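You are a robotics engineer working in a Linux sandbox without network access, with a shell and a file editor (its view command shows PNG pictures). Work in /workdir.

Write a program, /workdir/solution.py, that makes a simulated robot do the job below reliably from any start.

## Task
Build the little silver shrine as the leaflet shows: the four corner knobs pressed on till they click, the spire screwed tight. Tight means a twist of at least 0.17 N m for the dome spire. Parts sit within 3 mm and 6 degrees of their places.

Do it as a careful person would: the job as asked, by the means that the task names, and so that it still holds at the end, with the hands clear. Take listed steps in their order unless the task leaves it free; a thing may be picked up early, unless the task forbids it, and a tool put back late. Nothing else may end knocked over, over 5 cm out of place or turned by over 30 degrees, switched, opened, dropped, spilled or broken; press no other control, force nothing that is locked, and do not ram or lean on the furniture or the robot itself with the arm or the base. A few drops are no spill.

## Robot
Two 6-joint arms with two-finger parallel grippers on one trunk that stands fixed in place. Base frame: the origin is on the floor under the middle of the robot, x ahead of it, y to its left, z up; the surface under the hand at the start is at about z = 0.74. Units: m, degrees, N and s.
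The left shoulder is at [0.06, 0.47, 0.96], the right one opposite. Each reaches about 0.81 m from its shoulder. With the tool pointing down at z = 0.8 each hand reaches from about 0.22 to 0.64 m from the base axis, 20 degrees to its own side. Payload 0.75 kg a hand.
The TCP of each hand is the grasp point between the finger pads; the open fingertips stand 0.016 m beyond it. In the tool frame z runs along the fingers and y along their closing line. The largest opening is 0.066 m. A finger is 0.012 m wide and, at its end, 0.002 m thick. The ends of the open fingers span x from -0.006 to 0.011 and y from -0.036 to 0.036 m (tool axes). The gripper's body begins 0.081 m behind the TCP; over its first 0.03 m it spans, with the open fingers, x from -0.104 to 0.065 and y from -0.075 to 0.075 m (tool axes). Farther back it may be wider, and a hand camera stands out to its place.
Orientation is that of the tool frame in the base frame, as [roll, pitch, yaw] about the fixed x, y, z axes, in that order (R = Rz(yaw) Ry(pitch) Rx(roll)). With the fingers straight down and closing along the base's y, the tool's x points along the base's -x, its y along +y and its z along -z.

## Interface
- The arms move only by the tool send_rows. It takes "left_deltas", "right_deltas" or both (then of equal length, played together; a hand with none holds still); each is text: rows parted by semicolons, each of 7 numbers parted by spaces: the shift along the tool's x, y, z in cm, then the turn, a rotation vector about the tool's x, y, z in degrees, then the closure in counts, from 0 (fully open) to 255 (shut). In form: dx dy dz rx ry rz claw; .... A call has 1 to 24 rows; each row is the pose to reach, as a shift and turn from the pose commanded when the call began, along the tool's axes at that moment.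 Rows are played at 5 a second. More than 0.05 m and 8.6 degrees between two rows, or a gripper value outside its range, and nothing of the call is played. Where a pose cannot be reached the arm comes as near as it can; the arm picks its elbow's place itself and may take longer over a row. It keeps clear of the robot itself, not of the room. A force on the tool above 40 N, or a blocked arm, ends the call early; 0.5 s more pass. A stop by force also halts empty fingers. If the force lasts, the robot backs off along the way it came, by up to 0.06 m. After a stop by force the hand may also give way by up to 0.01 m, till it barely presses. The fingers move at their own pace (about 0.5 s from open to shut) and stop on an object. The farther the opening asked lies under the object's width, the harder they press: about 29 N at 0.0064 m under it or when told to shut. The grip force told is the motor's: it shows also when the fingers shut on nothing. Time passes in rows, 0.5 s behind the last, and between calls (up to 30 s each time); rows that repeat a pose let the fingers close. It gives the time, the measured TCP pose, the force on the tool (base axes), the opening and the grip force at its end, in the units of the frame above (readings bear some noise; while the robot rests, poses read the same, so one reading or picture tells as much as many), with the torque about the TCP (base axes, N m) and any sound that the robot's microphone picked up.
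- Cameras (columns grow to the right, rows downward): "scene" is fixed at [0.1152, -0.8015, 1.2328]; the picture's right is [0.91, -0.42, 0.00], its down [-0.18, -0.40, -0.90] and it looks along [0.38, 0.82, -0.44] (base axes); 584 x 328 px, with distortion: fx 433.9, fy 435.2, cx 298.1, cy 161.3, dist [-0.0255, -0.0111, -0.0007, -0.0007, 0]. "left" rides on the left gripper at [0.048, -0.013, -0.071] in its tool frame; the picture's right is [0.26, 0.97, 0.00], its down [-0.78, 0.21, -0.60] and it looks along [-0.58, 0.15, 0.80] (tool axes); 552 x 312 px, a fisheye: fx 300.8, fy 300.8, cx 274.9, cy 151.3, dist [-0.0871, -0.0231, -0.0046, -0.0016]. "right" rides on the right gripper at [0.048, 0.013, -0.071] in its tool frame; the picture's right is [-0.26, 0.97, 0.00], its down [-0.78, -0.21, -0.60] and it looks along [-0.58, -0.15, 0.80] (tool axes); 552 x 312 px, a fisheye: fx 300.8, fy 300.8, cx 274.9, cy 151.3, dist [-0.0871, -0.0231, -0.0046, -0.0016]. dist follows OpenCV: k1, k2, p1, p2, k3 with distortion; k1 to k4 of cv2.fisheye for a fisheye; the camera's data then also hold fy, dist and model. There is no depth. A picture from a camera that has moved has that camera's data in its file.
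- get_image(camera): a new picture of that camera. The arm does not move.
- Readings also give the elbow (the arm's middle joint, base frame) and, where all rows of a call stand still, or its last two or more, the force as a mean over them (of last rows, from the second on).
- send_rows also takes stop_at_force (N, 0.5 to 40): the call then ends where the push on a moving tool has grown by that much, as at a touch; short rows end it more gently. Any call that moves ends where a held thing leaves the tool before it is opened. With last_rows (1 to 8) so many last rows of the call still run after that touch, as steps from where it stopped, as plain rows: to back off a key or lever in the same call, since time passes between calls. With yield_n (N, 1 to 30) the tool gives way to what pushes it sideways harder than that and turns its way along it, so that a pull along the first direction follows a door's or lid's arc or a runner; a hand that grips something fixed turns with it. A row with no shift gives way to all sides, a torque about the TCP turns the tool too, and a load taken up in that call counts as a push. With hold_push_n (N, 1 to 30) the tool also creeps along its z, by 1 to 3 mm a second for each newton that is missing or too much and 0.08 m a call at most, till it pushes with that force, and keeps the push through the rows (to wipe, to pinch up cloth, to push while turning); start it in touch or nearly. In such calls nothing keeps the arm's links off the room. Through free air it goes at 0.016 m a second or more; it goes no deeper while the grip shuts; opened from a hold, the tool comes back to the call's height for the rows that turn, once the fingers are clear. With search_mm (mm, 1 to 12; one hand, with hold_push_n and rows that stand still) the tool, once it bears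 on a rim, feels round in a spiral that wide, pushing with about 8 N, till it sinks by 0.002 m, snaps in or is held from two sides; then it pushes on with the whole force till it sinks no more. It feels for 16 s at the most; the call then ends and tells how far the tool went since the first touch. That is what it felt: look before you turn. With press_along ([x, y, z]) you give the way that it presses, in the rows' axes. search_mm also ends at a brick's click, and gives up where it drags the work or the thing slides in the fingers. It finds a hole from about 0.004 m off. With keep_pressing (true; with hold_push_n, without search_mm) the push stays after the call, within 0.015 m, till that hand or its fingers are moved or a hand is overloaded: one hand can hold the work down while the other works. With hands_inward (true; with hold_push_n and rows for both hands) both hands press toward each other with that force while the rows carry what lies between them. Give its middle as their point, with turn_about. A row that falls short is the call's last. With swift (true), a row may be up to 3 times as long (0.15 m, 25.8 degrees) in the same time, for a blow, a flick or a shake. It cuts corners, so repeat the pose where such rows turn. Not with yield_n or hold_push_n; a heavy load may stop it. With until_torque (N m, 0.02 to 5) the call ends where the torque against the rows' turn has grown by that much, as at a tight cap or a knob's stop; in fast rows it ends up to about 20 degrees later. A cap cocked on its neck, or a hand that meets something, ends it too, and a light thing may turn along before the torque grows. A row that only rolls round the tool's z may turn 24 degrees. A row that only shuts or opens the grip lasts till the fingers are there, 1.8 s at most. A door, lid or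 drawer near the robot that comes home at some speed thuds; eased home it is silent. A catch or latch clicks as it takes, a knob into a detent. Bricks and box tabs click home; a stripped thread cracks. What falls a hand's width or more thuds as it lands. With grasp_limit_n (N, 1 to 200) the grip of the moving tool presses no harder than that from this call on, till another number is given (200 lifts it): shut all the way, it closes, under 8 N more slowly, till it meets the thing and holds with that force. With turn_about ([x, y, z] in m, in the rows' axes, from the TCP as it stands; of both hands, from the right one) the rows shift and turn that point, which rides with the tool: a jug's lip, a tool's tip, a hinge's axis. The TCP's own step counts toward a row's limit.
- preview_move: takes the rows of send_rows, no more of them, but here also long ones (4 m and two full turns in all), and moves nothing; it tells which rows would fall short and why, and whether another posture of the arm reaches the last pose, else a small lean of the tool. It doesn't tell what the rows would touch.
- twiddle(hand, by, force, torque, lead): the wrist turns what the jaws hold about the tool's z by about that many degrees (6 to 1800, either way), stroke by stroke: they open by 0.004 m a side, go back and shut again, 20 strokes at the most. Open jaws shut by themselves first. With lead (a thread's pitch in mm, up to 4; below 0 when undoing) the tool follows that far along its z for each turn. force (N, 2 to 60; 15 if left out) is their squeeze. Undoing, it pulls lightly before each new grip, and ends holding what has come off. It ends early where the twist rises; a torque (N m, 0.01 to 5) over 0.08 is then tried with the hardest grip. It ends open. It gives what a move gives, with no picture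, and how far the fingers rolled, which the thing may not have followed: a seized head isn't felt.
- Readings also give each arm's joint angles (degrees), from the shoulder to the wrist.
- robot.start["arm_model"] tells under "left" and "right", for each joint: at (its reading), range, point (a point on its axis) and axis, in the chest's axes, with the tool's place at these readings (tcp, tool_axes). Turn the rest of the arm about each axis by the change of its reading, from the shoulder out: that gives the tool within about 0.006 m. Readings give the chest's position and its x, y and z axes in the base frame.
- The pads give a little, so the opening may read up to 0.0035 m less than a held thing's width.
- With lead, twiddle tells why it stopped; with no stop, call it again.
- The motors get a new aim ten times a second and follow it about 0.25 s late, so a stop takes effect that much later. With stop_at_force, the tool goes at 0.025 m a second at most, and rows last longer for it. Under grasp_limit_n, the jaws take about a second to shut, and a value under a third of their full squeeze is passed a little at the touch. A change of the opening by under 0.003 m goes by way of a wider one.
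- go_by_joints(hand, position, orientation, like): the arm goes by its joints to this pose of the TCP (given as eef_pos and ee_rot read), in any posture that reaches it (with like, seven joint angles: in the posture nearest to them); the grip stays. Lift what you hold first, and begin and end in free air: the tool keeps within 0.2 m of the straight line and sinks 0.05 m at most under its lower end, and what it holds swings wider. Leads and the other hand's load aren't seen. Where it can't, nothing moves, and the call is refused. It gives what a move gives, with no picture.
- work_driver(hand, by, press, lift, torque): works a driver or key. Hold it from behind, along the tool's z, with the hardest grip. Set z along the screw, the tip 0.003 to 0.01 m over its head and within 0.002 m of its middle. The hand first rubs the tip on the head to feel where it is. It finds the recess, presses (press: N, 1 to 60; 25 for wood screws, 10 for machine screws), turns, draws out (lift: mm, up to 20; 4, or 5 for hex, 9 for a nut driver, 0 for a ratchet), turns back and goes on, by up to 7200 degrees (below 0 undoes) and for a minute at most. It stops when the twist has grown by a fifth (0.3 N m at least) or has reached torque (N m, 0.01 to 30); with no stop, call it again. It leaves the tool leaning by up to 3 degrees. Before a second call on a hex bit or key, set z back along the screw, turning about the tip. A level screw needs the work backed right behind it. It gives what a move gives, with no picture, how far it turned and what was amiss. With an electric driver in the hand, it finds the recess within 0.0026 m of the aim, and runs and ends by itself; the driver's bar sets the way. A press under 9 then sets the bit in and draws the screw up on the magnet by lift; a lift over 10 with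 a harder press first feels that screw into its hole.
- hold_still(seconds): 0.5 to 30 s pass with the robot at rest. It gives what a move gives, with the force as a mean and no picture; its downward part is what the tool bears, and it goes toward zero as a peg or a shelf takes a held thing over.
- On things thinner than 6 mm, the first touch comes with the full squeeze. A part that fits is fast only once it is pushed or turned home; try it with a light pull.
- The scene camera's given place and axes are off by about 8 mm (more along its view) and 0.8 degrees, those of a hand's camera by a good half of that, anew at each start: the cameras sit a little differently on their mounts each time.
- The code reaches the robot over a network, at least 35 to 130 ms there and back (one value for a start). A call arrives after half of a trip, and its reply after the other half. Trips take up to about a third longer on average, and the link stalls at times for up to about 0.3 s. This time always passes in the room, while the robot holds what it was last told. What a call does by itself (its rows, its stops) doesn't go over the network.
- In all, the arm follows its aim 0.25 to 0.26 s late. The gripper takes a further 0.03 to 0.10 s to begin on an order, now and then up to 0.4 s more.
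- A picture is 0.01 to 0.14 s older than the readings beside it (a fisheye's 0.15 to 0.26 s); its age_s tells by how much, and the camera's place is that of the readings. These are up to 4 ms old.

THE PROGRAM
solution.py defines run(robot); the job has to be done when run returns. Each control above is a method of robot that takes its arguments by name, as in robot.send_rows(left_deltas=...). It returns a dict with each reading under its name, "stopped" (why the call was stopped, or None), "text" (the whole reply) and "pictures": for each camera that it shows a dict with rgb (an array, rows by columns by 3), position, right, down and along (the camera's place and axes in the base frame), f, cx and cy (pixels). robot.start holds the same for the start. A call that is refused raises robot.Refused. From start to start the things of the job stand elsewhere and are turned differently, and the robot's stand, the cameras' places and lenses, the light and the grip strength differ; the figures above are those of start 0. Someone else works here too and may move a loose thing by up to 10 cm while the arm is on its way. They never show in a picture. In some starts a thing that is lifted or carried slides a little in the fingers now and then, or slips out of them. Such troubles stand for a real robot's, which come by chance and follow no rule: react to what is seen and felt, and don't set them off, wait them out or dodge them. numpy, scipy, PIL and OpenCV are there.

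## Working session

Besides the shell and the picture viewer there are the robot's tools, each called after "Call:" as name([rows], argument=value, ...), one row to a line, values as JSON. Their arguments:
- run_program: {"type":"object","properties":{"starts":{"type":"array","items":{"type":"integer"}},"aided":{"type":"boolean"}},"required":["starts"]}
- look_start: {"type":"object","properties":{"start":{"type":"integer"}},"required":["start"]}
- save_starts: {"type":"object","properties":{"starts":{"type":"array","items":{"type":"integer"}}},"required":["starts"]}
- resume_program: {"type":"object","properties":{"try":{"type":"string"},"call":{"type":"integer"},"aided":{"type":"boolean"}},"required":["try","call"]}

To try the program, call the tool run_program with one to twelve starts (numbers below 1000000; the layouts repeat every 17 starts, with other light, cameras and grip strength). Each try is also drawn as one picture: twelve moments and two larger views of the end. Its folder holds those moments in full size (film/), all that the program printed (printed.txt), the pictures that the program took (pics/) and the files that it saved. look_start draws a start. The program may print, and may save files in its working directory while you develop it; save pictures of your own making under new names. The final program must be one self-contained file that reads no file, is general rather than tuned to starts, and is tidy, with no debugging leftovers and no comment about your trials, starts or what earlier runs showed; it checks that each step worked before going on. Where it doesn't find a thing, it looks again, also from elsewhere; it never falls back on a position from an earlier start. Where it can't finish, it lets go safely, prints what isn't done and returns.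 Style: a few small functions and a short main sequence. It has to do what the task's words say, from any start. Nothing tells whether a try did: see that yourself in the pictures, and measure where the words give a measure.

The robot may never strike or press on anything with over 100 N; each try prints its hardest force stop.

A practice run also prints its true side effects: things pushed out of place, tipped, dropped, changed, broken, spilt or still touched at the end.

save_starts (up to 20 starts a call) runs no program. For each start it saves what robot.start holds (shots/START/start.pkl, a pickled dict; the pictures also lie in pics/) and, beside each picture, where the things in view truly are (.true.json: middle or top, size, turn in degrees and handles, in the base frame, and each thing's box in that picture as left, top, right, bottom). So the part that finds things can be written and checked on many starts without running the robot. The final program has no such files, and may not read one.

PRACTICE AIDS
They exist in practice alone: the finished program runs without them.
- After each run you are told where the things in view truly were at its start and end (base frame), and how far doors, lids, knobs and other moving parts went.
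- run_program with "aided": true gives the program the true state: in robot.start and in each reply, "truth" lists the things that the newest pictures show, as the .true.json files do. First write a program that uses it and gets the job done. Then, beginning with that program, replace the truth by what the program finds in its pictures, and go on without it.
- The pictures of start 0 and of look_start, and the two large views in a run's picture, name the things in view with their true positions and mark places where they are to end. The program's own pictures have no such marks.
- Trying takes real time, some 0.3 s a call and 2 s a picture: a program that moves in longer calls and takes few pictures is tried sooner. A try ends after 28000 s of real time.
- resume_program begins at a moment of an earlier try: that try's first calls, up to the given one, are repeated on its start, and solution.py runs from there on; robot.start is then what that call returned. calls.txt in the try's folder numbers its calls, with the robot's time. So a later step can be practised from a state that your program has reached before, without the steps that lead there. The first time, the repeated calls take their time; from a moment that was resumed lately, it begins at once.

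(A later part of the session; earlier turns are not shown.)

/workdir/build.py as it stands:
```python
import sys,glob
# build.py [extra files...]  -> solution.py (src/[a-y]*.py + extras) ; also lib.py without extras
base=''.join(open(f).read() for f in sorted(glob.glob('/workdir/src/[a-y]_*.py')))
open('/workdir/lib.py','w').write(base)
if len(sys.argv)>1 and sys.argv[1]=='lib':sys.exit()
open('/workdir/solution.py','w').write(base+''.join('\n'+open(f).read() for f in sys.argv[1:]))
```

```bash
cd /workdir; cat src/i_recognition.py src/j_survey.py; cat b2.py; cat hook.py
```

```text
# ------------------------------------------------------------- recognition
# Pictures are laid flat on the board's plane. There a part shows as the shadow that it would cast from the camera.

CELL = 1.5 * MM
MAP_CORNER = np.array([0.16, -0.66, TRAY_TOP])
MAP = MAP_CORNER + CELL * np.stack(np.meshgrid(np.arange(420), np.arange(680), 0), -1)[:, :, 0]


class Overhead:
    """A picture laid flat: how much each cell counts, and its evidence for (above zero) or against each material."""

    def __init__(self, picture):
        camera = picture.pose
        sight = apply(inverse(camera), MAP)
        pixels = picture.project(sight)
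        self.picture, self.eye = picture, camera[:3, 3]
        self.weight = sample(picture.free, pixels) * (sight[..., 2] > 0.35 * length(sight))
        self.weight *= np.minimum(1, 0.33 / length(sight)).astype(np.float32) ** 3
        self.evidence = {name: (2 * sample(picture.made_of[name], pixels) - 1) * self.weight
                         for name in ("gold", "silver", "felt")}

    def cells(self, points):
        scale = (self.eye[2] - TRAY_TOP) / np.maximum(self.eye[2] - points[..., 2:], 0.05)
        return (self.eye + (points - self.eye) * scale - MAP_CORNER)[..., :2] / CELL

    def weight_at(self, point):
        return cut(self.weight, self.cells(point).astype(int) - 10, (21, 21)).mean()

    def raised(self, layer, height):
        """A layer as it lies on a plane at that height."""
        origin, across = self.cells(MAP[[0, 0], [0, 1]] + (height - TRAY_TOP) * Z)
        scale = across[0] - origin[0]
        return cv2.warpAffine(layer, np.c_[scale * np.eye(2), origin], layer.shape[::-1], flags=cv2.WARP_INVERSE_MAP | 1)

    def shadow(self, solids, pose, margin=4):
        """The cells that the solids cover, as a small picture, and where its corner lies."""
        outlines = [self.cells(apply(pose, points)) for points in solids]
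        low, high = np.vstack(outlines).min(0).astype(int) - margin, np.vstack(outlines).max(0).astype(int) + margin
        covered = np.zeros((high - low + 2)[::-1], np.uint8)
        for outline in outlines:
            cv2.fillConvexPoly(covered, cv2.convexHull((16 * (outline - low)).astype(np.int32)), 1, shift=4)
        return covered, low

    def support(self, kind, pose, reach):
        """For each sideways step of a part, how well its shadow is filled and left bare around; and what that counts."""
        covered, low = self.shadow(kind.showing, pose)
        border = cv2.dilate(covered, np.ones((7, 7), np.uint8)) - covered
        pattern = (covered / covered.sum() - border / border.sum()).astype(np.float32)
        return (cv2.matchTemplate(cut(self.evidence[kind.shape.colour], low - reach, np.add(pattern.shape, 2 * reach)),
                                  pattern, cv2.TM_CCORR), (abs(pattern) * cut(self.weight, low, pattern.shape)).sum())

    def explain(self, part):
        """Takes a known part's shadow out of the evidence."""
        covered, low = self.shadow(part.kind.shape.solids, part.pose)
        left = 1 - cut(cv2.dilate(covered, np.ones((3, 3), np.uint8)), -low, self.weight.shape)
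        for layer in (self.weight, *self.evidence.values()):
            layer *= left


def cut(image, corner, shape):
    """A piece of an image, with zeros where it reaches beyond."""
    return cv2.warpAffine(image, np.c_[np.eye(2), -corner], (int(shape[1]), int(shape[0])), flags=cv2.INTER_NEAREST)


def mosaic(views, material, height):
    """The share of the views that show the material, for each cell of a plane at that height."""
    weight = sum(view.raised(view.weight, height) for view in views)
    return (sum(view.raised(view.evidence[material], height) for view in views) + weight) / (2 * weight + 0.3)


def blobs(views, kind, count):
    """The places with most of the kind's material in a patch of its size."""
    radius = kind.high[0] / CELL
    share = mosaic(views, kind.shape.colour, TRAY_TOP + kind.waist)
    patches = cv2.GaussianBlur(share, (0, 0), radius * 0.6) - cv2.GaussianBlur(share, (0, 0), radius * 1.2)
    peaks = (patches >= cv2.dilate(patches, np.ones((int(radius) * 2 + 1,) * 2))) & (patches > 0.03)
    return MAP[peaks][np.argsort(-patches[peaks])[:count]]


def rests(bench, kind, place):
    """The ways in which a part may rest with its middle over a place: upright, lying or tipped off the board."""
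    yaws = [0] if kind.round else np.arange(0, 360 if kind is PLINTH else 180, 7.5) * DEG
    tilts = [np.eye(4)]
    if kind.lying:
        tilts += [turn(yaw * Z) @ turn(kind.lying * Y) for yaw in np.arange(0, 360, 20) * DEG]
    elif kind in (SEAT, DOME, ROOF):
        beyond = np.r_[place[:2] - bench.board[1], bench.board[0] - place[:2]]
        tilts += [turn(tilt * DEG * (Y, -X, -Y, X)[beyond.argmax()]) for tilt in ((7,) if kind is ROOF else (15, 25, 35))
                  if -6 * MM < beyond.max() < 1.2 * kind.high[0]]
    for tilt in tilts:
        for yaw in yaws:
            yield bench.dropped(kind, shift(place) @ tilt @ turn(yaw * Z) @ shift(-kind.waist * Z))


def best_rest(views, bench, kind, place, reach, apart=False):
    """The best (score, pose) for a part near a place; with apart, each view may be off by itself."""
    views = [view for view in views if view.weight_at(place) > 0.1]
    reach, best = int(reach / CELL), (0, None)
    for pose in rests(bench, kind, place) if views else ():
        scores, counts = zip(*(view.support(kind, pose, reach) for view in views))
        total = sum(scores)
        score = (sum(each.max() for each in scores) if apart else total.max()) / (sum(counts) + 0.3)
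        if score > best[0]:
            row, column = np.unravel_index(total.argmax(), total.shape)
            best = score, shift(CELL * np.array([column - reach, row - reach, 0])) @ pose
    return best


def edges_shown(views, kind, pose):
    """The share of a part's edges that the nearest pictures show."""
    near = sorted(views, key=lambda view: -view.weight_at(apply(pose, kind.waist * Z)))[:6]
    fits = [Fit(view.picture, kind.shape, pose, slack(3, 3, 1, 2, 2, 4), 8) for view in near]
    return sum(fit.score * fit.seen for fit in fits) / (sum(fit.seen for fit in fits) + 0.3)


def recognise(views, bench, kinds):
    """Finds a part for each of the kinds, where the views show one."""
    found = []
    for kind in (kind for kind in LARGEST_FIRST if kind in kinds):
        rough = [best_rest(views, bench, kind, place, 0.01 + 0.3 * kind.high[0]) for place in blobs(views, kind, 14)]
        fine = [best_rest(views, bench, kind, apply(pose, kind.waist * Z), 0.005) for score, pose in rough if score > 0.27]
        rated = [(score * edges_shown(views, kind, pose), Part(kind, pose)) for score, pose in fine if score > 0.27]
        for score, part in sorted(rated, key=lambda entry: -entry[0]):
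            wanted = sum(other.kind is kind for other in found) < kinds.count(kind)
            if wanted and score > 0.16 and all(length(part.middle - other.middle) > 0.015 for other in found):
                found.append(part)
                for view in views:
                    view.explain(part)
    return found


def largest_patch(mask):
    _, labels, stats, _ = cv2.connectedComponentsWithStats(cv2.morphologyEx(mask.astype(np.uint8), cv2.MORPH_OPEN, np.ones((5, 5))))
    if len(stats) < 2:
        raise Trouble("the board and the leaflet were not found")
    return labels == 1 + stats[1:, cv2.CC_STAT_AREA].argmax()


def find_furniture(views, bench):
    """Finds the board by its felt, and the foot of the easel by the leaflet behind it."""
    felt = MAP[largest_patch(mosaic(views, "felt", TRAY_TOP) > 0.7)][:, :2]
    bench.board = np.percentile(felt, [0.3, 99.7], axis=0) + np.array([[-1], [1]]) * BOARD_RIM
    leaflet = largest_patch((mosaic(views, "silver", TRAY_TOP) > 0.6) & (MAP[..., 0] > bench.board[1, 0] + 0.005))
    rows = np.flatnonzero(leaflet.any(1))
    foot = MAP[rows, leaflet[rows].argmax(1)][len(rows) // 4:-len(rows) // 4]
    bench.easel = np.polyfit(foot[:, 1], foot[:, 0], 1)


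# ------------------------------------------------------------------ survey

STATIONS = {"right": [(0.3, -0.4), (0.45, -0.4), (0.42, -0.15)], "left": [(0.45, 0.15), (0.3, 0)]}
STATION_SHIFTS = [(0, 0), (-0.04, 0.07), (0.04, -0.07), (-0.05, -0.08)]


def park(bench, arm):
    if arm in bench.unparked:
        arm.follow(plan_way(bench, arm, shift([0.27, -0.42 * arm.sign, 1.06]) @ pointing_down(0)))
        bench.unparked.remove(arm)


def travel(bench, arm, goal):
    """Takes an arm to a pose, or as near as it reaches; the other arm first goes out of its way."""
    park(bench, bench.other_arm(arm))
    bench.unparked = [arm]
    arm.follow(plan_way(bench, arm, arm.within_reach(goal)))


def survey(bench, arm):
    """Pictures all round from the arm's stations, which are shifted from one survey to the next."""
    height = max([1.0] + [part.cloud()[:, 2].max() + 0.07 for part in bench.built()])
    pictures = []
    arm.preset(FULL_OPENING)
    for count, station in enumerate(STATIONS[arm.side]):
        place = np.r_[np.add(station, STATION_SHIFTS[bench.surveys % len(STATION_SHIFTS)]), height]
        for yaw in (-100, -35, 35, 100)[::(-1) ** count]:
            travel(bench, arm, shift(place) @ pointing_down(arm.bearing(place) + yaw * DEG))
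            pictures.append(arm.look())
    return pictures


def circle(bench, arm, point):
    """Pictures of a point from several sides, with the wrist in several postures."""
    bearing, points = arm.bearing(point), np.vstack([point, bench.others(None)])
    for yaw, lean, toward in ((-70, 20, 0), (0, 25, 0), (50, 10, 40), (130, 20, -30)):
        for distance, more in ((0.2, 0), (0.24, 10), (0.28, 15), (0.32, 25), (0.38, 35), (0.44, 45)):
            turned = pointing_down(bearing + yaw * DEG * arm.sign, min(lean + more, 55) * DEG, bearing + toward * DEG)
            pose = arm.viewing(point, turned, distance)
            if arm.room(pose) > 0 and pose[2, 3] > 0.92 and bench.gaps(pose, FULL_OPENING, points)[0].min() > 0.01:
                travel(bench, arm, pose)
                yield arm.look()
                break


def sight_plinth(pictures, guesses):
    """The guess, or its half turn, at which the pictures show the plinth best; and the clear sightings there."""
    best = (0.4, None, [])
    for guess in (guess @ spin for guess in guesses for spin in SPINS[::12]):
        fits = [Fit(picture, PLINTH.shape, guess, slack(20, 20, 20, 4, 4, 4), reach=36, spreads=(6, 4, 3, 2, 1.3, 1.1))
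                for picture in pictures]
        whole = [(picture, fit) for picture, fit in zip(pictures, fits) if fit.seen > 0.6]
        score = sum(fit.score for _, fit in whole) / (len(whole) + 0.2)
        if score > best[0]:
            best = score, guess, [(picture, fit) for picture, fit in whole if fit.score > 0.42]
    _, guess, sightings = best
    if not sightings:
        raise Trouble("the plinth was not found")
    return nudge(guess, np.median([step_to(guess, fit.pose) for _, fit in sightings], 0) * [1, 1, 0, 0, 0, 1]), sightings


def find_plinth(bench, pictures):
    views = [Overhead(picture) for picture in pictures]
    find_furniture(views, bench)
    found = [best_rest(views, bench, PLINTH, place, 0.035, apart=True) for place in blobs(views, PLINTH, 12)
             if bench.on_board(place)]
    guesses = [pose for score, pose in sorted(found, key=lambda entry: -entry[0])[:2] if score > 0]
    return sight_plinth(pictures, guesses + [plinth.pose for plinth in bench.built(PLINTH)])[0]


def calibrate(bench):
    """Finds the cameras' mounts, the plinth and the joints' offsets; gives the pictures that this took."""
    pictures, plinth = [], None
    for arm in bench.arms:
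        own = survey(bench, arm)
        find_mount(arm, own)
        plinth = find_plinth(bench, own) if plinth is None else plinth
        pictures += [*own, *circle(bench, arm, plinth[:3, 3] + 0.02 * Z)]
    plinth, sightings = sight_plinth(pictures, [plinth])
    bench.parts = [Part(PLINTH, find_offsets(bench.arms, sightings, plinth), PLINTH.places[0])]
    return pictures


def take_stock(bench):
    """Looks over the bench and finds every part that is not built in; for a missing one it looks from elsewhere too."""
    pictures = []
    for _ in range(2):
        bench.surveys += 1
        if not bench.parts:
            pictures += calibrate(bench)
        else:
            pictures += [picture for arm in bench.arms for picture in survey(bench, arm)]
            if not bench.built(ROOF):
                bench.update(bench.plinth, find_plinth(bench, pictures))
        views = [Overhead(picture) for picture in pictures]
        find_furniture(views, bench)
        for view in views:
            for part in bench.built():
                view.explain(part)
        wanted = [kind for kind in LEAFLET for _ in bench.open_places(kind)]
        bench.parts = bench.built() + recognise(views, bench, wanted)
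        bench.holders += [Part(part.kind.holder, part.pose) for part in bench.loose() if part.kind.holder
                          and all(length(part.at - holder.at) > 0.015 for holder in bench.holders)]
        if len(bench.loose()) == len(wanted):
            return
# knob-over-roof pictures: error of (knob - pin) for several ways of fitting the roof
import sys
from dev import *
BEADS=np.array([[x,y,5] for x in np.linspace(-63.8,63.8,31) for y in np.linspace(-53.8,53.8,26) if abs(x)>63 or abs(y)>53])
BEADED=Shape("silver",[s/MM for s in ROOF.shape.solids],[ring(4.1, 4.6, x, y) for x, y in CORNERS] + [ring(25.3, 20)]+[ring(1.4,5,x,y,4) for x,y,_ in BEADS],spacing=2.5)
def by_beads(picture,pose):
    logs=np.log(picture.rgb+6);yellow=logs[...,0]-logs[...,2]
    spots=(cv2.GaussianBlur(yellow,(0,0),1)-cv2.medianBlur(yellow,5)*0-cv2.GaussianBlur(yellow,(0,0),3)).clip(-.1,.1)*picture.free
    steps=np.stack(np.meshgrid(*[np.arange(-5,5.1,.5)]*2,0),-1).reshape(-1,1,3)*MM
    best=(-1,)
    for yaw in (-1.5,-.75,0,.75,1.5):
      for dz in (-2,0,2):
        T=nudge(pose,np.array([0,0,dz*MM,0,0,yaw*DEG]))
        px=picture.project(apply(inverse(picture.pose),apply(T,BEADS*MM)+steps))
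        s=sample(spots,px).sum(1)
        if s.max()>best[0]:best=s.max(),shift(steps[s.argmax(),0])@T
    return best
def cases():
    for d in sorted(glob.glob('runs/016_*'))+sorted(glob.glob('runs/011_*')):
        if d.endswith('016_start6'):continue
        R=Run(d[5:]);hold=None;good=None;st=None
        for l in R.L:
            if l['call']=='tag' and 'state' in l:st=l['state']
            if l['call']!='tag' or l['name']!='fit':continue
            if l['kind']=='corner knob' and length(l['pose'][:3,3])<.2:
                if l['score']>.8:hold=l['pose']
                inhand=l['pic']
            if l['kind']=='roof' and l['who']=='see_base':
                if hold is not None and l['pic']==inhand and good is not None and 'truth' in R.P[l['pic']]['reply']:yield R,d[5:],l,hold,good,st
                elif l['score']>.55:good=l['pose']
if __name__=='__main__':
  E=[]
  for R,name,l,hold,good,st in cases():
    n=l['pic'];p=R.pic(n);T=R.P[n]['reply']['truth'];b=bench_at(st)
    roof=[t for t in T if t['name'].endswith('roof')];kn=max((t for t in T if 'knob' in t['name']),key=lambda t:t['centre'][2],default=None)
    if not roof or not kn or kn['centre'][2]<.905:continue
    TR=shift(roof[0]['centre'])@turn(roof[0]['yaw']*DEG*Z);true=min((np.array(kn['centre'])-apply(TR,np.array([x,y,-34.5])*MM) for x,y in CORNERS),key=length)
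    K=apply(p.arm.tool@hold,.013*Z)
    def err(P):return (min((K-apply(P,np.array([x,y,0])*MM) for x,y in CORNERS),key=length)-true)/MM
    sc=b.screens(b.top);S=slack(4,4,2,.7,.7,2);g=righted(good)
    f0=Fit(p,ROOF.shape,g,S,12,screens=sc);f1=Fit(p,BEADED,g,S,0,screens=sc);s,B=by_beads(p,g);f2=Fit(p,BEADED,B,slack(1,1,2,.7,.7,.7),0,spreads=(2,1.3,1.1),screens=sc);f3=Fit(p,ROOF.shape,B,slack(1,1,2,.7,.7,.7),0,spreads=(2,1.3,1.1),screens=sc)
    e=[err(g),err(f0.pose),err(f1.pose),err(B),err(f2.pose),err(f3.pose)];E.append(e)
    if max(length(x[:2]) for x in e[1:])>2.3:print(name[2:].replace('start',''),n,*[x[:2].round(1) for x in e],'%.2f %.2f %.1f %.2f'%(f0.score,f1.score,s,f2.score))
  E=np.array(E);print(len(E))
  for k,nm in enumerate('prior now marks beads beads+marks beads+plain'.split()):L=length(E[:,k,:2]);print(nm,'mean',E[:,k].mean(0),'sd',E[:,k].std(0),'median %.2f p90 %.2f max %.1f'%(np.median(L),np.percentile(L,90),L.max()))

# ---- development only
import pickle, time, sys, traceback, functools
np.set_printoptions(precision=2, suppress=True, linewidth=220)
LOG = []; DEV = open('dev.txt', 'w'); U6 = np.repeat([MM, DEG], 3); STATE = dict(truth=[], t=0, n=0, quiet=0)
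KINDS = {k.name.split()[-1]: k for k in LARGEST_FIRST}
SHAPES = {id(k.shape): k.name for k in LARGEST_FIRST + [RING_HOLDER, PANEL.holder, RAILING.holder]}
def say(*a): print('[%d]' % STATE['n'], *a, file=DEV, flush=True)
def vec(T): return np.r_[T[:3,3]/MM, turn_of(T)/DEG]
def extra(r): return [l for l in r['text'].split('\n') if l and not l.startswith(('left_','right_','chest','time_s','left j','right j','truth','stops so far','stopped in'))]
def tag(name, **kw): LOG.append(dict(call='tag', name=name, n=STATE['n'], **kw))
def slim(r, n):
    r = dict(r); r['pictures'] = {k: dict(v) for k, v in r.get('pictures', {}).items()}
    for k, v in r['pictures'].items(): cv2.imwrite('p%04d_%s.png' % (n, k), np.asarray(v.pop('rgb'), np.uint8)[..., ::-1])
    return r
class Tap:
    def __init__(s, robot): s.robot = robot; s.start = robot.start; s.Refused = robot.Refused; LOG.append(dict(call='start', n=0, reply=slim(robot.start, 0)))
    def __getattr__(s, name):
        def call(**kw):
            STATE['n'] += 1; n = STATE['n']
            r = getattr(s.robot, name)(**kw); LOG.append(dict(call=name, n=n, args=kw, reply=slim(r, n)))
            if 'truth' in r and name == 'get_image': STATE['truth'] = r['truth']
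            if 'time_s' in r: STATE['t'] = r['time_s']; STATE['reply'] = r
            e = extra(r)
            if name != 'get_image' and (e or r.get('stopped')): say('      #', name, r.get('stopped'), e)
            return r
        return call
def force(arm): return np.array(STATE['reply'][arm.side + '_contact_force'])
def twist(arm): return np.array(STATE['reply'][arm.side + '_wrist_torque'])
def true_of(kind, near):
    T = [t for t in STATE['truth'] if KINDS.get(t['name'].split()[-1]) is kind]
    if T: t = min(T, key=lambda t: length(np.array(t['centre']) - near)); return 'TRUE %s y%s t%s' % (t['centre'], t['yaw'], t['tilt'])
    return ''
def wrap(name, before=None, after=None, owner=None):
    f = getattr(owner, name) if owner else globals()[name]
    @functools.wraps(f)
    def g(*a, **k):
        c = before(*a, **k) if before else None; t = time.process_time()
        try: r = f(*a, **k)
        except Exception as e:
            if not getattr(e, 'said', 0): say('!! in', name, repr(e)); e.said = 1; isinstance(e, Trouble) or say(traceback.format_exc())
            raise
        STATE['dt'] = time.process_time() - t
        if after: after(r, c, *a, **k)
        return r
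    setattr(owner, name, g) if owner else globals().__setitem__(name, g)
def _looked(p, c, self):
    LOG[-1].update(side=self.side, q=self.q, opening=self.opening, offsets=self.offsets, base=self.base_error, mount=self.mount); p.n = STATE['n']
wrap('look', after=_looked, owner=Arm)
_Fit = Fit
class Fit(_Fit):
    def __init__(s, picture, shape, guess, *a, **k):
        _Fit.__init__(s, picture, shape, guess, *a, **k); who = sys._getframe(1).f_code.co_name
        if who not in ('<listcomp>', 'sight_plinth', 'edges_shown'):
            tag('fit', who=who, kind=SHAPES.get(id(shape)), guess=guess, pose=s.pose, pic=getattr(picture, 'n', 0), score=s.score, seen=s.seen)
            say('    %s %s %.2f %.2f' % (who, SHAPES.get(id(shape)), s.score, s.seen), step_to(guess, s.pose)/U6)
def snapshot(bench):
    key = lambda k: [PANEL.holder, RAILING.holder, RING_HOLDER].index(k)
    return dict(n=STATE['n'], parts=[(p.kind.name, p.pose, p.place) for p in bench.parts], holders=[(key(h.kind), h.pose) for h in bench.holders], board=bench.board, easel=bench.easel, surveys=bench.surveys,
                unparked=[a.side for a in bench.unparked], arms=[(a.shoulder, a.offsets, a.base_error, a.mount, a.claw, a.aim, a.sounds) for a in bench.arms])
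def checkpoint(bench, label): tag('checkpoint', label=label, state=snapshot(bench))
def _stock(r, c, bench):
    say('STOCK t=%.0f cpu %.0f' % (STATE['t'], STATE['dt']), len(bench.parts), 'board', bench.board.ravel()/MM, 'easel', bench.easel*[1, 1000])
    for a in bench.arms: say('  ', a.side, a.offsets/DEG, a.base_error/MM, step_to(nominal_mount(a.sign), a.mount)/U6)
    for p in bench.parts: say('  ', p.kind.name, apply(p.pose, (p.kind.low + p.kind.high)/2).round(3).tolist(), 'tilt %.0f yaw %.0f' % (np.arccos(p.pose[2,2].clip(-1, 1))/DEG, np.arctan2(p.pose[1,0], p.pose[0,0])/DEG), 'built' if p.place is not None else '')
class Enough(Exception): pass
def _before_stock(b):
    STATE['stocks'] = STATE.get('stocks', 0) + 1; checkpoint(b, 'stock')
    if STATE['stocks'] > MOST_STOCKS: raise Enough()
    tag('survey')
MOST_STOCKS = 3
wrap('take_stock', before=_before_stock, after=_stock)
wrap('sight_plinth', after=lambda r, c, *a: say('  plinth', vec(r[0]), np.array([f.score for p, f in r[1]])))
def _move(bench, m):
    checkpoint(bench, m.part.kind.name); T = m.part.pose @ m.grasp.tool
    say('== %s %s %s from' % (m.part.kind.name, m.arm.side, 'down' if m.goal.base is None else 'onto ' + m.goal.base.kind.name), (m.part.at/MM).round(), 'to', (m.goal.pose[:3,3]/MM).round(), 'cost %.1f skew %.0f lean %.0f/%.0f t=%.0f cpu %.0f' % (m.cost, m.grasp.skew/DEG, np.arccos(-m.grasp.tool[2,2])/DEG, np.arccos(min(1, -T[2,2]))/DEG, STATE['t'], STATE['dt']))
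wrap('next_move'); wrap('carry_out', before=_move); wrap('set_in'); wrap('pick'); wrap('see_base'); wrap('best_spin'); wrap('click_knobs')
wrap('see_loose', after=lambda r, c, b, part, p: say('  loose', apply(part.pose, (part.kind.low + part.kind.high)/2).round(3).tolist(), true_of(part.kind, part.at)))
wrap('see_held', after=lambda r, c, arm, p: say('  held at', apply(arm.hold, arm.grasp.point)/MM, 'open %.1f' % (arm.opening/MM)))
wrap('take_hold', before=lambda arm, part, g: part.pose @ g.entry, after=lambda r, c, arm, part, g: say('  shut %.1f' % (arm.opening/MM), step_to(c, arm.tool)/U6, force(arm)))
def _gap(name):
    def f(r, c, arm, *a, **k):
        if 'seat' in STATE and arm.load: say('    ' + name, (arm.load.at - STATE['seat'][:3,3])/MM, turn_of(arm.load.pose @ inverse(STATE['seat']))/DEG, force(arm))
    return f
for _n in ('line_up', 'dip', 'slide', 'feel_down', 'lean'): wrap(_n, after=_gap(_n), owner=Arm)
def _sink(arm, seat, f): STATE['seat'] = seat; _gap('start')(0, 0, arm)
wrap('sink', before=_sink, after=lambda r, c, arm, seat, f: say('  sink', r))
wrap('release', before=lambda b, a: STATE.pop('seat', 0)); wrap('let_go', before=lambda b, a: (STATE.pop('seat', 0), say('LET GO')))
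wrap('check_seated', after=lambda r, c, b, arm, part: say('  seated', apply(part.pose, (part.kind.low + part.kind.high)/2).round(3).tolist(), true_of(part.kind, part.at), true_of(PLINTH, part.at)))
wrap('screw_tight', before=lambda b: (checkpoint(b, 'screw'), say('== screw t=%.0f' % STATE['t'])))
wrap('roll', after=lambda r, c, arm, *a, **k: say('  roll', '%.1f' % (arm.q[5]/DEG), arm.tool[:3,3]/MM, force(arm), twist(arm), 'open %.1f' % (arm.opening/MM), k))
wrap('draw_near', before=lambda b: say('== drag', vec(b.plinth.pose)), after=lambda r, c, b: say('  dragged', vec(b.plinth.pose), b.builder.distance(b.plinth.at), true_of(PLINTH, b.plinth.at)))
wrap('lift', before=lambda arm: arm.load.pose, after=lambda r, c, arm: say('  lifted', step_to(c, arm.load.pose)/U6))
wrap('heave', before=lambda arm, *a: arm.load.pose, after=lambda r, c, arm, *a: say('  heave', step_to(c, arm.load.pose)/U6, force(arm), 'open %.1f' % (arm.opening/MM)), owner=Arm)
wrap('press_again', before=lambda b, p: say('== regrip', p.kind.name))
_plan_way = plan_way
def plan_way(bench, arm, goal):
    try: return _plan_way(bench, arm, goal)
    except Trouble:
        say('!! no way'); tag('noway', state=snapshot(bench), side=arm.side, q=arm.q, hold=arm.hold, load=arm.load and bench.parts.index(arm.load), goal=goal, opening=arm.opening); raise
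def restore(bench, st):
    bench.parts = [Part(KINDS[n.split()[-1]], np.array(p), None if pl is None else np.array(pl)) for n, p, pl in st['parts']]
    bench.holders = [Part([PANEL.holder, RAILING.holder, RING_HOLDER][k], np.array(p)) for k, p in st['holders']]
    bench.board, bench.easel, bench.surveys = np.array(st['board']), np.array(st['easel']), st['surveys']; bench.unparked = [a for a in bench.arms if a.side in st['unparked']]
    for a, (sh, off, be, mo, claw, aim, sounds) in zip(bench.arms, st['arms']):
        a.shoulder, a.offsets, a.base_error, a.mount, a.claw, a.aim, a.sounds = np.array(sh), np.array(off), np.array(be), np.array(mo), claw, None if aim is None else np.array(aim), sounds
_run = run
def run(robot):
    t = time.process_time()
    try: _run(Tap(robot))
    except Enough: print('dev stop')
    finally:
        print('cpu', round(time.process_time() - t), 'calls', STATE['n'], 't', STATE['t']); say('END t=%.0f' % STATE['t']); pickle.dump(LOG, open('log.pkl', 'wb'))
```

```bash
cd /workdir; cat b3.py | head -60; cat ed.py lg.sh lg2.sh; cat dev.py; cat mkres.py; cat x_e.py
```

```text
# in-hand fits with different material gating
import sys,lib,inspect,textwrap
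from dev import *
src=textwrap.dedent(inspect.getsource(Trace.matches))
def variant(name):
    s=src
    if name!='now':s=s.replace('fitting *= np.where(self.outline[:, None] & (self.shape.colour == "gold"), inner > outer + 0.2, 1)','pass')
    if name=='plain':s=s.replace('(0.15 + inner) * (1.3 - outer) / 1.5','0.5+0*inner')
    if name=='outer':s=s.replace('(0.15 + inner) * (1.3 - outer) / 1.5','(0.65 + 0.5*inner) * (1.3 - outer) / 1.5')
    d={};exec(s,vars(lib),d);Trace.matches=d['matches']
rows=[]
for d in sorted(glob.glob('runs/016_*')):
    R=Run(d[5:]);hold=None;last=0;cur=None
    for l in R.L:
        if l['call']=='tag' and l['name']=='checkpoint':hold=None
        if l['call']=='tag' and l['name']=='fit' and l['kind'] and l['kind'].split()[-1] in sys.argv[1:] and length(l['pose'][:3,3])<.2 and l['pic']!=last:
            last=l['pic'];k=KINDS[l['kind'].split()[-1]];p=R.pic(last);row=[]
            if hold is None:hold={}; first=True
            else:first=False
            for v in ('now','nogate','outer','plain'):
                variant(v);g=l['guess'] if first else hold[v]
                f=Fit(p,k.shape,g,slack(1.5,.7,1.5,.7,2,1,about=np.array([.0025,0,.01]),pose=g),camera=p.arm.mount)
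                if first:hold[v]=f.pose
                row.append((f.score,length(step_to(g,f.pose)[:3])/MM))
            rows.append((d[14:]+'/%d'%last,first,row))
for first in(True,False):
    A=np.array([r[2] for r in rows if r[1]==first]);print('first' if first else 'later',len(A))
    for i,v in enumerate(('now','nogate','outer','plain')):print('  ',v,'score',np.percentile(A[:,i,0],[5,25,50,75]),'move',np.percentile(A[:,i,1],[50,75,90,97]))
print(' '.join('%s:%.2f/%.1f'%(r[0],*r[2][2]) for r in rows if r[2][2][0]<.65 or (r[2][2][1]>1 and not r[1])))
import os;os.chdir('/workdir')
def sub(f,a,b,n=1):
    f=f if '.' in f else [os.path.join('src',x) for x in os.listdir('src') if x.startswith(f+'_')][0]
    s=open(f).read();assert a in s,(f,a);open(f,'w').write(s.replace(a,b) if n==0 else s.replace(a,b,n))
def between(f,a,b,new):
    f=f if '.' in f else [os.path.join('src',x) for x in os.listdir('src') if x.startswith(f+'_')][0]
    s=open(f).read();i=s.index(a);j=s.index(b,i+1) if b else len(s);open(f,'w').write(s[:i]+new+s[j:])
# lg.sh run from to  : dev log lines between call numbers, without survey noise
awk -v a=$2 -v b=$3 '{n=substr($1,2)+0; if(n>=a&&n<=b)print}' runs/$1/dev.txt | grep -vE "sight_plinth plinth|find_mount|edges_shown" | sed 's/  */ /g; s/\[ /[/g; s/(the readings are from.*//' | cut -c1-${4:-170}
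# lg2.sh run from to : like lg.sh but only first+best in-hand fit, and only the last touch of each peck
bash lg.sh $1 $2 $3 ${4:-140} | awk '{ if ($2=="fit_from" && $1==last) next; if ($2=="fit_from") last=$1; print }' | grep -vE " (slide|line_up) " | sed 's/corner //; s/side //; s/arched //'
from lib import *
import pickle,json,glob,time
np.set_printoptions(precision=2,suppress=True,linewidth=200)
def fake(side,start=0):
    class R: pass
    R.start=pickle.load(open(f'/workdir/shots/{start%17}/start.pkl','rb'));return Arm(R,side)
def overlay(pic,items,sc=3,pad=15,camera=None,full=False,text='',**kw):
    cam=pic.pose if camera is None else camera
    T=[Trace(pic,cam,s,p,**kw) for s,p in items];A=np.vstack([t.pixels for t in T]+[np.zeros((0,2))])
    if full or not len(A):x0,y0,x1,y1=0,0,552,312
    else:x0,y0=np.maximum(A.min(0)-pad,0).astype(int);x1,y1=(A.max(0)+pad).astype(int)
    im=cv2.resize(pic.rgb[y0:y1,x0:x1,::-1].astype(np.uint8),None,fx=sc,fy=sc,interpolation=cv2.INTER_CUBIC)
    for t in T:
        for u,o in zip(t.pixels,t.outline):cv2.circle(im,tuple(((u-[x0,y0]+.5)*sc*4-2).astype(int)),3,(255,0,255) if o else (255,128,0),-1,cv2.LINE_AA,2)
    if text:cv2.putText(im,text,(3,14),0,.5,(0,255,255),1)
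    return im
def sheet(ims,cols,f='/workdir/v/a.png'):
    h=max(i.shape[0] for i in ims);w=max(i.shape[1] for i in ims);rows=(len(ims)+cols-1)//cols
    M=np.zeros((rows*h,cols*w,3),np.uint8)
    for k,i in enumerate(ims): M[k//cols*h:k//cols*h+i.shape[0],k%cols*w:k%cols*w+i.shape[1]]=i
    cv2.imwrite(f,M)
def truth(start):
    th={}
    for c in ['scene','left','right']:
        for t in json.load(open(f'/workdir/shots/{start%17}/pics/000_{c}.true.json'))['things']: th[(t['name'],tuple(t['centre']))]=t
    return [th[k] for k in sorted(th)]
def oldpic(arm,p):
    arm.q=arm.backward(np.block([[p['tcp'][1],p['tcp'][0][:,None]],[0,0,0,1]]));arm.opening=p['w'];return Picture(p,arm)
def vec(T):return np.r_[T[:3,3]/MM,turn_of(T)/DEG]
class Run:
    def __init__(s,name):
        s.dir=glob.glob(f'/workdir/runs/{name}')[0];s.L=pickle.load(open(s.dir+'/log.pkl','rb'));s.start=s.L[0]['reply'];s.arms={h:Arm(s,h) for h in('right','left')}
        s.P={l['n']:l for l in s.L if l['call']=='get_image' and 'side' in l};s.final()
    def final(s):
        for l in s.P.values():a=s.arms[l['side']];a.offsets,a.base_error,a.mount=l['offsets'],l['base'],l['mount']
    def pic(s,n):
        l=s.P[n];a=s.arms[l['side']];a.q,a.opening=l['q'],l['opening'];d=dict(l['reply']['pictures'][l['side']]);d['rgb']=cv2.imread(s.dir+'/p%04d_%s.png'%(n,l['side']))[...,::-1];p=Picture(d,a);p.n=n;return p
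    def tagged(s):
        out=[];t=None
        for l in s.L:
            if l['call']=='tag':t=l;out.append((l,[]))
            elif l['call']=='get_image' and out:out[-1][1].append(l['n'])
        return out
KINDS={'plinth':PLINTH,'seat':SEAT,'panel':PANEL,'railing':RAILING,'pillar':PILLAR,'roof':ROOF,'knob':KNOB,'dome':DOME,'spire':SPIRE}
def true_bench(N,upto=None):
    class R: pass
    R.start=pickle.load(open(f'/workdir/shots/{N%17}/start.pkl','rb'));b=Bench(R)
    for t in truth(N):
        k=KINDS[t['name'].split()[-1]];P=shift(t['centre'])@turn(t['yaw']*DEG*Z)@turn(t['tilt']*DEG*Y)@shift(-t['size'][2]/2*Z)
        if k is PLINTH:P=P@shift([0,.009,0])
        b.parts.append(Part(k,P,np.eye(4) if k is PLINTH else None))
    c=np.mean([p.at[:2] for p in b.loose(PILLAR)],0)+[.055,.17];b.board=np.array([c-[.16,.32],c+[.16,.32]]);b.easel=np.array([0,max(c[0]+.185,max(p.at[0] for p in b.parts)+.03)])
    b.holders=[Part(p.kind.holder,p.pose) for p in b.parts if p.kind.holder]
    for k in LEAFLET[:LEAFLET.index(upto)] if upto else ():
        for p,pl in zip(b.loose(k),k.places):p.place=pl;p.pose=b.plinth.pose@pl
    return b
def why(b,arm,tool,opening,points,rise,level=0):
    g,h=b.gaps(tool,opening,points,level)
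    return 'tilt %.0f room %.0f %.0f %.0f gap %.1f(easel %.0f robot %.0f) h %.1f cost %.1f'%(np.arccos(-tool[2,2].clip(-1,1))/DEG,arm.room(tool)/DEG,arm.room(raised(tool,rise))/DEG,arm.room(backed(tool,.025))/DEG,g.min()/MM,g[-2*(len(FINGER_CORNERS)*2+len(HAND_CORNERS)):-(len(FINGER_CORNERS)*2+len(HAND_CORNERS))].min()/MM,g[-(len(FINGER_CORNERS)*2+len(HAND_CORNERS)):].min()/MM,h/MM,pose_cost(b,arm,tool,opening,points,rise,level))

_h=open('/workdir/hook.py').read();exec(_h[_h.index('def restore'):_h.index('_run = run')])
def bench_at(st,N=0):
    class R: pass
    R.start=pickle.load(open(f'/workdir/shots/{N%17}/start.pkl','rb'));b=Bench(R);restore(b,st);return b
# mkres.py try call -> x_res.py: resumed(robot) gives a Bench in the state of the last checkpoint at or before that call
import sys,pickle,numpy as np
L=pickle.load(open(f'runs/{sys.argv[1]}/log.pkl','rb'));n=int(sys.argv[2])
def plain(x):
    if isinstance(x,dict):return {k:plain(v) for k,v in x.items()}
    if isinstance(x,(list,tuple)):return [plain(v) for v in x]
    if isinstance(x,(np.ndarray,np.generic)):return x.tolist()
    return x
c=[l for l in L if l['call']=='tag' and 'state' in l and l['n']<=n][-1]
start={k:v for k,v in L[0]['reply'].items() if k not in('pictures','truth','text')}
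claw={'right':0,'left':0}
for l in L:
    if l['n']<=n and l['call']=='send_rows':
        for s in claw:
            if s+'_deltas' in l['args']:claw[s]=int(l['args'][s+'_deltas'].split()[-1])
print('checkpoint',c.get('label'),c['n'],claw)
open('x_res.py','w').write(f'''RES = {plain(dict(state=c['state'],start=start,claw=claw,n=n))!r}
def resumed(robot):
    tap = Tap(robot); tap.start = dict(RES['start'], pictures={{}}); LOG[0]['reply'] = tap.start; STATE['n'] = RES['n']
    bench = Bench(tap); restore(bench, RES['state']); reply = tap.hold_still(seconds=0.5)
    for a in bench.arms:
        a.note(reply); a.claw = RES['claw'][a.side]
        if RES['state']['n'] != RES['n']: a.aim = None
    return bench
def run(robot):
    try: experiment(resumed(robot))
    except Exception: say(traceback.format_exc()); print(traceback.format_exc()[-300:])
    finally: say('END t=%.0f' % STATE['t']); pickle.dump(LOG, open('log.pkl', 'wb'))
''')
def jump(arm, aim, like=True):
    pose = arm.forward(aim); angles = Rotation.from_matrix(pose[:3, :3]).as_euler("xyz", degrees=True)
    kw = dict(like=(np.insert(aim * [-1 if arm.side == 'left' else 1, 1, 1, 1, 1, 1], 2, 0) / DEG).tolist()) if like else {}
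    arm.note(arm.robot.go_by_joints(hand=arm.side, position=pose[:3, 3].tolist(), orientation=angles.tolist(), **kw)); arm.aim = aim
def experiment(b):
    arm = b.arms[0]
    for place in ([0.45, -0.3, 0.96], [0.6, -0.3, 0.9]):
        travel(b, arm, shift(place) @ pointing_down(0.6))
        say('posture', arm.q/DEG, STATE['reply']['right_joint angles'])
        for mode in ('rows', 'like'):
            for j, steps in ((4, np.r_[1:8, 6:-1:-1] * 0.15), (2, np.r_[1:8, 6:-1:-1] * 0.15), (1, [0.7, -0.5, 0.7, -0.5, 1.5, 2.5])):
                base = arm.leaning(0); jump(arm, base); q0 = arm.q; out = []
                for s in steps:
                    aim = base + s * DEG * np.eye(6)[j]
                    if mode == 'rows': arm.play([aim])
                    else: jump(arm, aim)
                    out.append((arm.q - q0) / DEG)
                out = np.array(out)
                say(mode, j, 't', STATE['t'], out[:, j] if j != 1 else out[:, [1, 2, 4]].T.ravel())
```

```bash
cd /workdir; bash lg.sh 016_start16 355 400 | cut -c1-220; cat q3.py
```

```text
[364] shut 51.2 [0.59 0.8 1.55 0.68 -0.13 -0.26] [-4.2 -4.2 -0.1]
[366] heave [1.08 0.71 18.59 -1.02 0.96 -0.13] [6.3 5.1 -3.6] open 51.2
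[366] lifted [1.79 1.93 21.66 -0.4 0.91 -0.3 ]
[367] fit_from roof 0.62 0.52 [0.77 -0.12 0.42 0.38 1.04 -0.52]
[367] held at [2.79 0.03 10.62] open 51.2
[368] # send_rows stopped in row 9 (right hand): the arm was blocked; the commanded pose is now the measured one []
[368] !! in set_in Trouble('the right arm was stopped: stopped in row 9 (right hand): the arm was blocked; the commanded pose is now the measured one')
[368] LET GO
[371] # send_rows stopped in row 10 (right hand): the arm was blocked; the commanded pose is now the measured one []
[375] fit_from roof 0.69 0.52 [-0. 0.1 0.04 0.03 -0.05 0.08]
[375] held at [2.79 0.12 10.65] open 51.2
from dev import *
import sys
def rd(a,r):
    p=shift(r[a.side+'_eef_pos']);p[:3,:3]=Rotation.from_euler('xyz',r[a.side+'_ee_rot'],degrees=True).as_matrix();return a.backward(p)
R=Run(sys.argv[1]);a=R.arms['right'];aim=None;n0,n1=int(sys.argv[2]),int(sys.argv[3]);full=len(sys.argv)>4;t=0
c=[l for l in R.L if l['call']=='tag' and 'state' in l]
if R.L[1].get('n',1)>1 and c and c[0]['state']['arms'][0][5] is not None:aim=a.forward(np.array(c[0]['state']['arms'][0][5]))
np.set_printoptions(precision=1)
S=lambda v:' '.join('%.1f'%x for x in v)
for l in R.L:
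    if l['call']=='go_by_joints' and l['args']['hand']=='right':
        aim=shift(l['args']['position']);aim[:3,:3]=Rotation.from_euler('xyz',l['args']['orientation'],degrees=True).as_matrix();Q=[a.backward(aim)]
    elif l['call']=='send_rows' and 'right_deltas' in l['args']:
        rows=np.array([[float(x) for x in t.split()] for t in l['args']['right_deltas'].split(';')])
        A=[aim@shift(r[:3]/100)@turn(r[3:6]*DEG) for r in rows];Q=[a.backward(x) for x in A];aim=A[-1]
    else:continue
    r=l['reply']
    if n0<=l['n']<=n1:
        if full:
            for q in Q[:12]:print('        aim',S(q/DEG))
        print(l['n'],len(Q),'q',S(rd(a,r)/DEG),'| lag',S((rd(a,r)-Q[-1])/DEG),'|',S(a.true_pose(rd(a,r))[:3,3]/MM),'| F',S(r['right_contact_force']),'w%.1f'%(r['right_gripper_width']*1000),str(r['stopped'] or '')[:17],r.get('heard') or '')
```

```bash
cd /workdir; export OMP_NUM_THREADS=1; python3 build.py lib; python3 q3.py 016_start16 364 376 1 | cut -c1-170; grep -h "== roof" runs/016_*/dev.txt runs/011_*/dev.txt | cut -c1-140; grep -l blocked runs/01[1-6]_*/dev.txt
```

```text
        aim 46.1 59.8 47.8 0.8 34.7 2.9
        aim 46.1 59.8 47.8 0.8 34.7 2.9
        aim 46.1 59.8 47.8 0.8 34.7 2.9
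364 3 q 46.1 61.8 47.8 1.0 35.1 3.1 | lag -0.0 2.0 0.0 0.1 0.3 0.2 | 539.1 16.9 776.8 | F -4.2 -4.2 -0.1 w51.2  
        aim 46.1 59.8 47.6 0.9 34.8 3.0
        aim 46.1 59.9 47.5 0.9 34.8 3.0
        aim 46.1 59.9 47.4 1.0 34.8 3.1
        aim 46.1 59.9 47.4 1.0 34.8 3.1
365 4 q 46.0 61.7 47.7 1.1 35.4 2.9 | lag -0.0 1.8 0.3 0.1 0.6 -0.2 | 539.0 16.9 778.3 | F -9.4 -10.1 0.2 w51.2  
        aim 46.1 59.0 46.8 1.0 35.6 3.0
        aim 46.0 58.2 46.2 1.1 36.3 2.9
        aim 46.0 58.1 45.6 1.1 37.3 2.9
        aim 46.0 58.1 44.9 1.1 38.2 2.9
        aim 46.1 58.1 44.3 1.1 39.2 2.9
        aim 46.1 58.0 43.6 1.1 40.1 2.9
        aim 46.1 58.0 43.0 1.1 41.1 2.8
        aim 46.1 58.0 43.0 1.1 41.1 2.8
        aim 46.1 58.0 43.0 1.1 41.1 2.8
        aim 46.1 59.6 43.4 1.1 40.9 2.8
366 10 q 46.1 61.5 43.9 1.0 40.8 3.0 | lag 0.0 1.9 0.5 -0.1 -0.1 0.2 | 540.5 18.0 796.9 | F 6.3 5.1 -3.6 w51.2  
        aim 46.1 58.5 43.1 1.2 41.8 2.8
        aim 46.1 57.3 42.8 1.2 42.7 2.8
        aim 46.1 56.2 42.5 1.2 43.7 2.8
        aim 46.1 55.1 42.2 1.2 44.6 2.8
        aim 46.1 54.0 41.0 1.3 46.8 2.7
        aim 46.1 53.0 39.8 1.3 49.1 2.7
        aim 46.1 51.8 35.5 1.3 54.6 2.6
        aim 46.1 50.7 34.5 1.4 56.7 2.5
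        aim 46.1 49.6 33.4 1.4 58.9 2.5
        aim 46.3 48.6 35.3 0.4 58.7 4.7
        aim 46.5 47.6 37.2 -0.5 58.6 6.9
        aim 46.8 46.6 39.0 -1.5 58.4 9.1
368 24 q 46.0 60.4 38.3 1.6 52.2 2.6 | lag -3.4 25.4 -21.2 13.7 -5.1 -32.1 | 533.8 12.7 828.8 | F 5.0 5.9 -0.3 w51.2 stopped in row 9  
        aim 46.0 58.5 37.9 1.6 52.0 2.6
369 1 q 46.0 60.4 38.1 1.6 52.3 2.6 | lag -0.0 1.9 0.2 0.0 0.3 -0.0 | 534.3 12.8 829.8 | F 5.7 5.7 -1.5 w51.2  
        aim 46.1 57.5 37.5 1.6 52.5 2.7
        aim 46.1 56.5 37.1 1.6 53.0 2.7
        aim 46.0 56.2 36.6 1.6 53.9 2.6
        aim 46.0 55.8 36.0 1.6 54.8 2.6
        aim 46.0 55.5 35.4 1.6 55.7 2.6
        aim 46.0 55.5 35.4 1.6 55.7 2.6
        aim 46.0 55.5 35.4 1.6 55.7 2.6
        aim 46.0 57.1 35.8 1.6 55.5 2.6
370 8 q 46.0 59.0 36.8 1.5 55.6 2.6 | lag -0.0 1.9 1.0 -0.1 0.1 0.1 | 532.9 10.9 850.1 | F -8.8 -8.2 -4.2 w51.2  
        aim 46.0 55.9 36.3 1.6 56.1 2.6
        aim 46.0 54.7 36.8 1.5 56.7 2.6
        aim 46.0 53.6 37.2 1.5 57.3 2.6
        aim 46.0 52.4 37.7 1.5 57.8 2.6
        aim 46.0 51.5 37.4 1.5 58.8 2.5
        aim 46.0 50.6 37.1 1.5 59.7 2.5
        aim 46.0 49.7 36.8 1.5 60.7 2.4
        aim 46.0 48.7 36.1 1.5 62.4 2.4
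        aim 46.0 47.7 35.5 1.5 64.0 2.4
        aim 44.4 46.7 38.2 0.3 65.2 8.4
        aim 42.9 45.8 40.1 -0.7 66.4 14.2
        aim 41.4 44.8 42.0 -1.7 67.6 19.9
371 24 q 45.9 56.9 36.7 1.4 63.2 3.2 | lag 22.7 23.8 -28.2 15.5 -18.4 -85.7 | 520.0 -5.1 864.1 | F 1.1 1.2 -1.3 w51.2 stopped in row 10 
        aim 45.9 55.0 36.4 1.4 63.0 3.2
372 1 q 45.9 56.9 36.8 1.6 63.3 2.9 | lag -0.0 1.8 0.4 0.2 0.3 -0.3 | 519.4 -5.1 864.5 | F -2.5 -3.2 -2.2 w51.2  
        aim 45.9 54.0 35.8 1.4 64.3 3.3
        aim 45.9 52.9 35.2 1.3 65.6 3.3
        aim 45.9 51.8 34.6 1.3 66.8 3.4
        aim 46.0 50.7 34.0 1.2 68.1 3.5
        aim 45.0 49.7 36.2 0.4 67.0 4.9
        aim 44.1 48.6 38.4 -0.5 66.0 6.4
        aim 43.1 47.5 40.7 -1.3 64.9 7.8
        aim 42.2 46.4 42.6 -2.2 64.0 9.3
        aim 41.3 45.3 44.6 -3.0 63.1 10.8
        aim 40.4 44.3 46.6 -3.9 62.2 12.3
        aim 39.5 43.2 48.6 -4.8 61.3 13.8
        aim 38.6 42.1 50.6 -5.6 60.4 15.3
373 24 q 28.1 32.5 74.4 -15.5 50.2 32.8 | lag 0.2 3.3 0.1 0.4 0.6 -0.5 | 588.4 -247.0 910.7 | F 12.6 6.9 -3.2 w51.2  
        aim 27.0 28.2 76.3 -16.8 48.7 34.8
        aim 26.1 27.1 78.3 -17.7 47.8 36.3
        aim 25.2 26.0 80.3 -18.6 46.9 37.8
        aim 24.3 25.0 82.3 -19.4 46.0 39.3
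        aim 23.4 23.9 84.2 -20.3 45.1 40.8
        aim 22.5 22.8 86.2 -21.1 44.2 42.3
        aim 21.6 21.8 88.2 -22.0 43.3 43.8
        aim 19.0 18.6 94.1 -24.6 40.6 48.3
        aim 16.3 15.4 100.1 -27.1 37.9 52.7
        aim 13.6 12.2 106.0 -29.7 35.2 57.2
        aim 10.9 9.0 112.0 -32.3 32.5 61.7
        aim 8.2 5.9 117.9 -34.8 29.8 66.2
374 19 q 8.4 21.4 121.8 -60.0 18.8 94.6 | lag 0.1 1.3 0.4 1.2 0.3 -1.0 | 494.9 -473.8 806.6 | F -4.8 -2.0 -3.2 w51.2  
        aim 8.3 22.2 121.8 -62.9 18.0 97.6
        aim 8.2 23.2 121.9 -65.7 17.5 100.5
        aim 8.2 24.3 121.5 -68.6 17.1 103.5
        aim 8.2 25.3 121.1 -71.6 16.8 106.6
        aim 8.2 25.3 121.1 -71.6 16.8 106.6
        aim 8.2 25.3 121.1 -71.6 16.8 106.6
        aim 8.3 24.2 121.4 -71.5 17.0 106.4
376 7 q 8.2 25.7 121.7 -70.9 16.9 106.1 | lag -0.1 1.5 0.2 0.5 -0.1 -0.3 | 496.3 -474.2 781.0 | F -0.2 -0.8 -1.6 w51.2  
[297] == roof right onto plinth from [444.  82. 752.] to [ 439. -134.  874.] cost 8.0 skew 0 lean 31/31 t=484 cpu 1
[289] == roof right onto plinth from [526.  35. 752.] to [ 491. -177.  878.] cost 12.4 skew 0 lean 31/31 t=504 cpu 0
[390] == roof right onto plinth from [493. -12. 752.] to [ 453. -198.  876.] cost 4.4 skew 0 lean 24/24 t=633 cpu 1
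[350] == roof right onto plinth from [540.  21. 752.] to [ 400. -172.  877.] cost 11.6 skew 0 lean 31/31 t=564 cpu 1
[422] == roof right onto plinth from [ 504. -474.  752.] to [ 401. -171.  877.] cost 0.1 skew 0 lean 0/0 t=692 cpu 1
[307] == roof right onto plinth from [489.  21. 752.] to [ 445. -150.  877.] cost 5.5 skew 0 lean 24/24 t=535 cpu 4
[325] == roof left down from [566.  76. 752.] to [412.  -3. 752.] cost 4.9 skew 0 lean 24/24 t=559 cpu 9
[349] == roof right onto plinth from [411.  -2. 752.] to [ 447. -150.  876.] cost 0.6 skew 0 lean 8/8 t=611 cpu 3
[293] == roof left down from [343. 187. 750.] to [403.  -3. 752.] cost 1.5 skew 0 lean 8/10 t=508 cpu 11
[317] == roof right onto plinth from [402.  -1. 752.] to [ 392. -174.  875.] cost 0.6 skew 0 lean 8/8 t=558 cpu 2
[445] == roof left down from [582.  83. 752.] to [406. -37. 752.] cost 6.7 skew 0 lean 24/24 t=702 cpu 7
[471] == roof right onto plinth from [405. -35. 752.] to [ 465. -187.  878.] cost 0.2 skew 0 lean 0/0 t=762 cpu 1
[282] == roof left down from [392. 138. 752.] to [382. -35. 752.] cost 2.4 skew 0 lean 16/16 t=476 cpu 10
[304] == roof right onto plinth from [381. -35. 752.] to [ 369. -228.  875.] cost 0.0 skew 0 lean 0/0 t=524 cpu 0
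[361] == roof right onto plinth from [526.  45. 752.] to [ 400. -231.  876.] cost 9.7 skew 0 lean 31/31 t=697 cpu 2
[426] == roof right onto plinth from [306.  21. 752.] to [ 402. -232.  876.] cost 0.1 skew 0 lean 0/0 t=815 cpu 1
[268] == roof right onto plinth from [357.  93. 752.] to [ 337. -186.  876.] cost 2.4 skew 0 lean 16/16 t=457 cpu 4
[307] == roof right onto plinth from [478.  85. 752.] to [ 415. -162.  875.] cost 10.4 skew 0 lean 31/31 t=576 cpu 2
[375] == roof right onto plinth from [306.  12. 752.] to [ 416. -164.  876.] cost 0.0 skew 0 lean 0/0 t=701 cpu 1
[312] == roof right onto plinth from [489.  21. 752.] to [ 445. -151.  876.] cost 4.3 skew 0 lean 24/24 t=558 cpu 4
[412] == roof right onto plinth from [ 496. -419.  752.] to [ 446. -148.  876.] cost 0.0 skew 0 lean 0/0 t=746 cpu 3
[269] == roof right onto plinth from [452.  63. 752.] to [ 393. -151.  875.] cost 5.0 skew 0 lean 24/24 t=469 cpu 2
[337] == roof right onto plinth from [ 430. -423.  752.] to [ 394. -149.  876.] cost 0.1 skew 0 lean 0/0 t=593 cpu 1
[290] == roof right onto plinth from [476.  87. 752.] to [443. -95. 874.] cost 10.3 skew 0 lean 31/31 t=516 cpu 0
[363] == roof right onto plinth from [384.  49. 752.] to [448. -96. 876.] cost 1.1 skew 0 lean 8/8 t=650 cpu 0
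runs/011_start8/dev.txt
runs/011_start9/dev.txt
runs/012_start8/dev.txt
runs/016_start16/dev.txt
```

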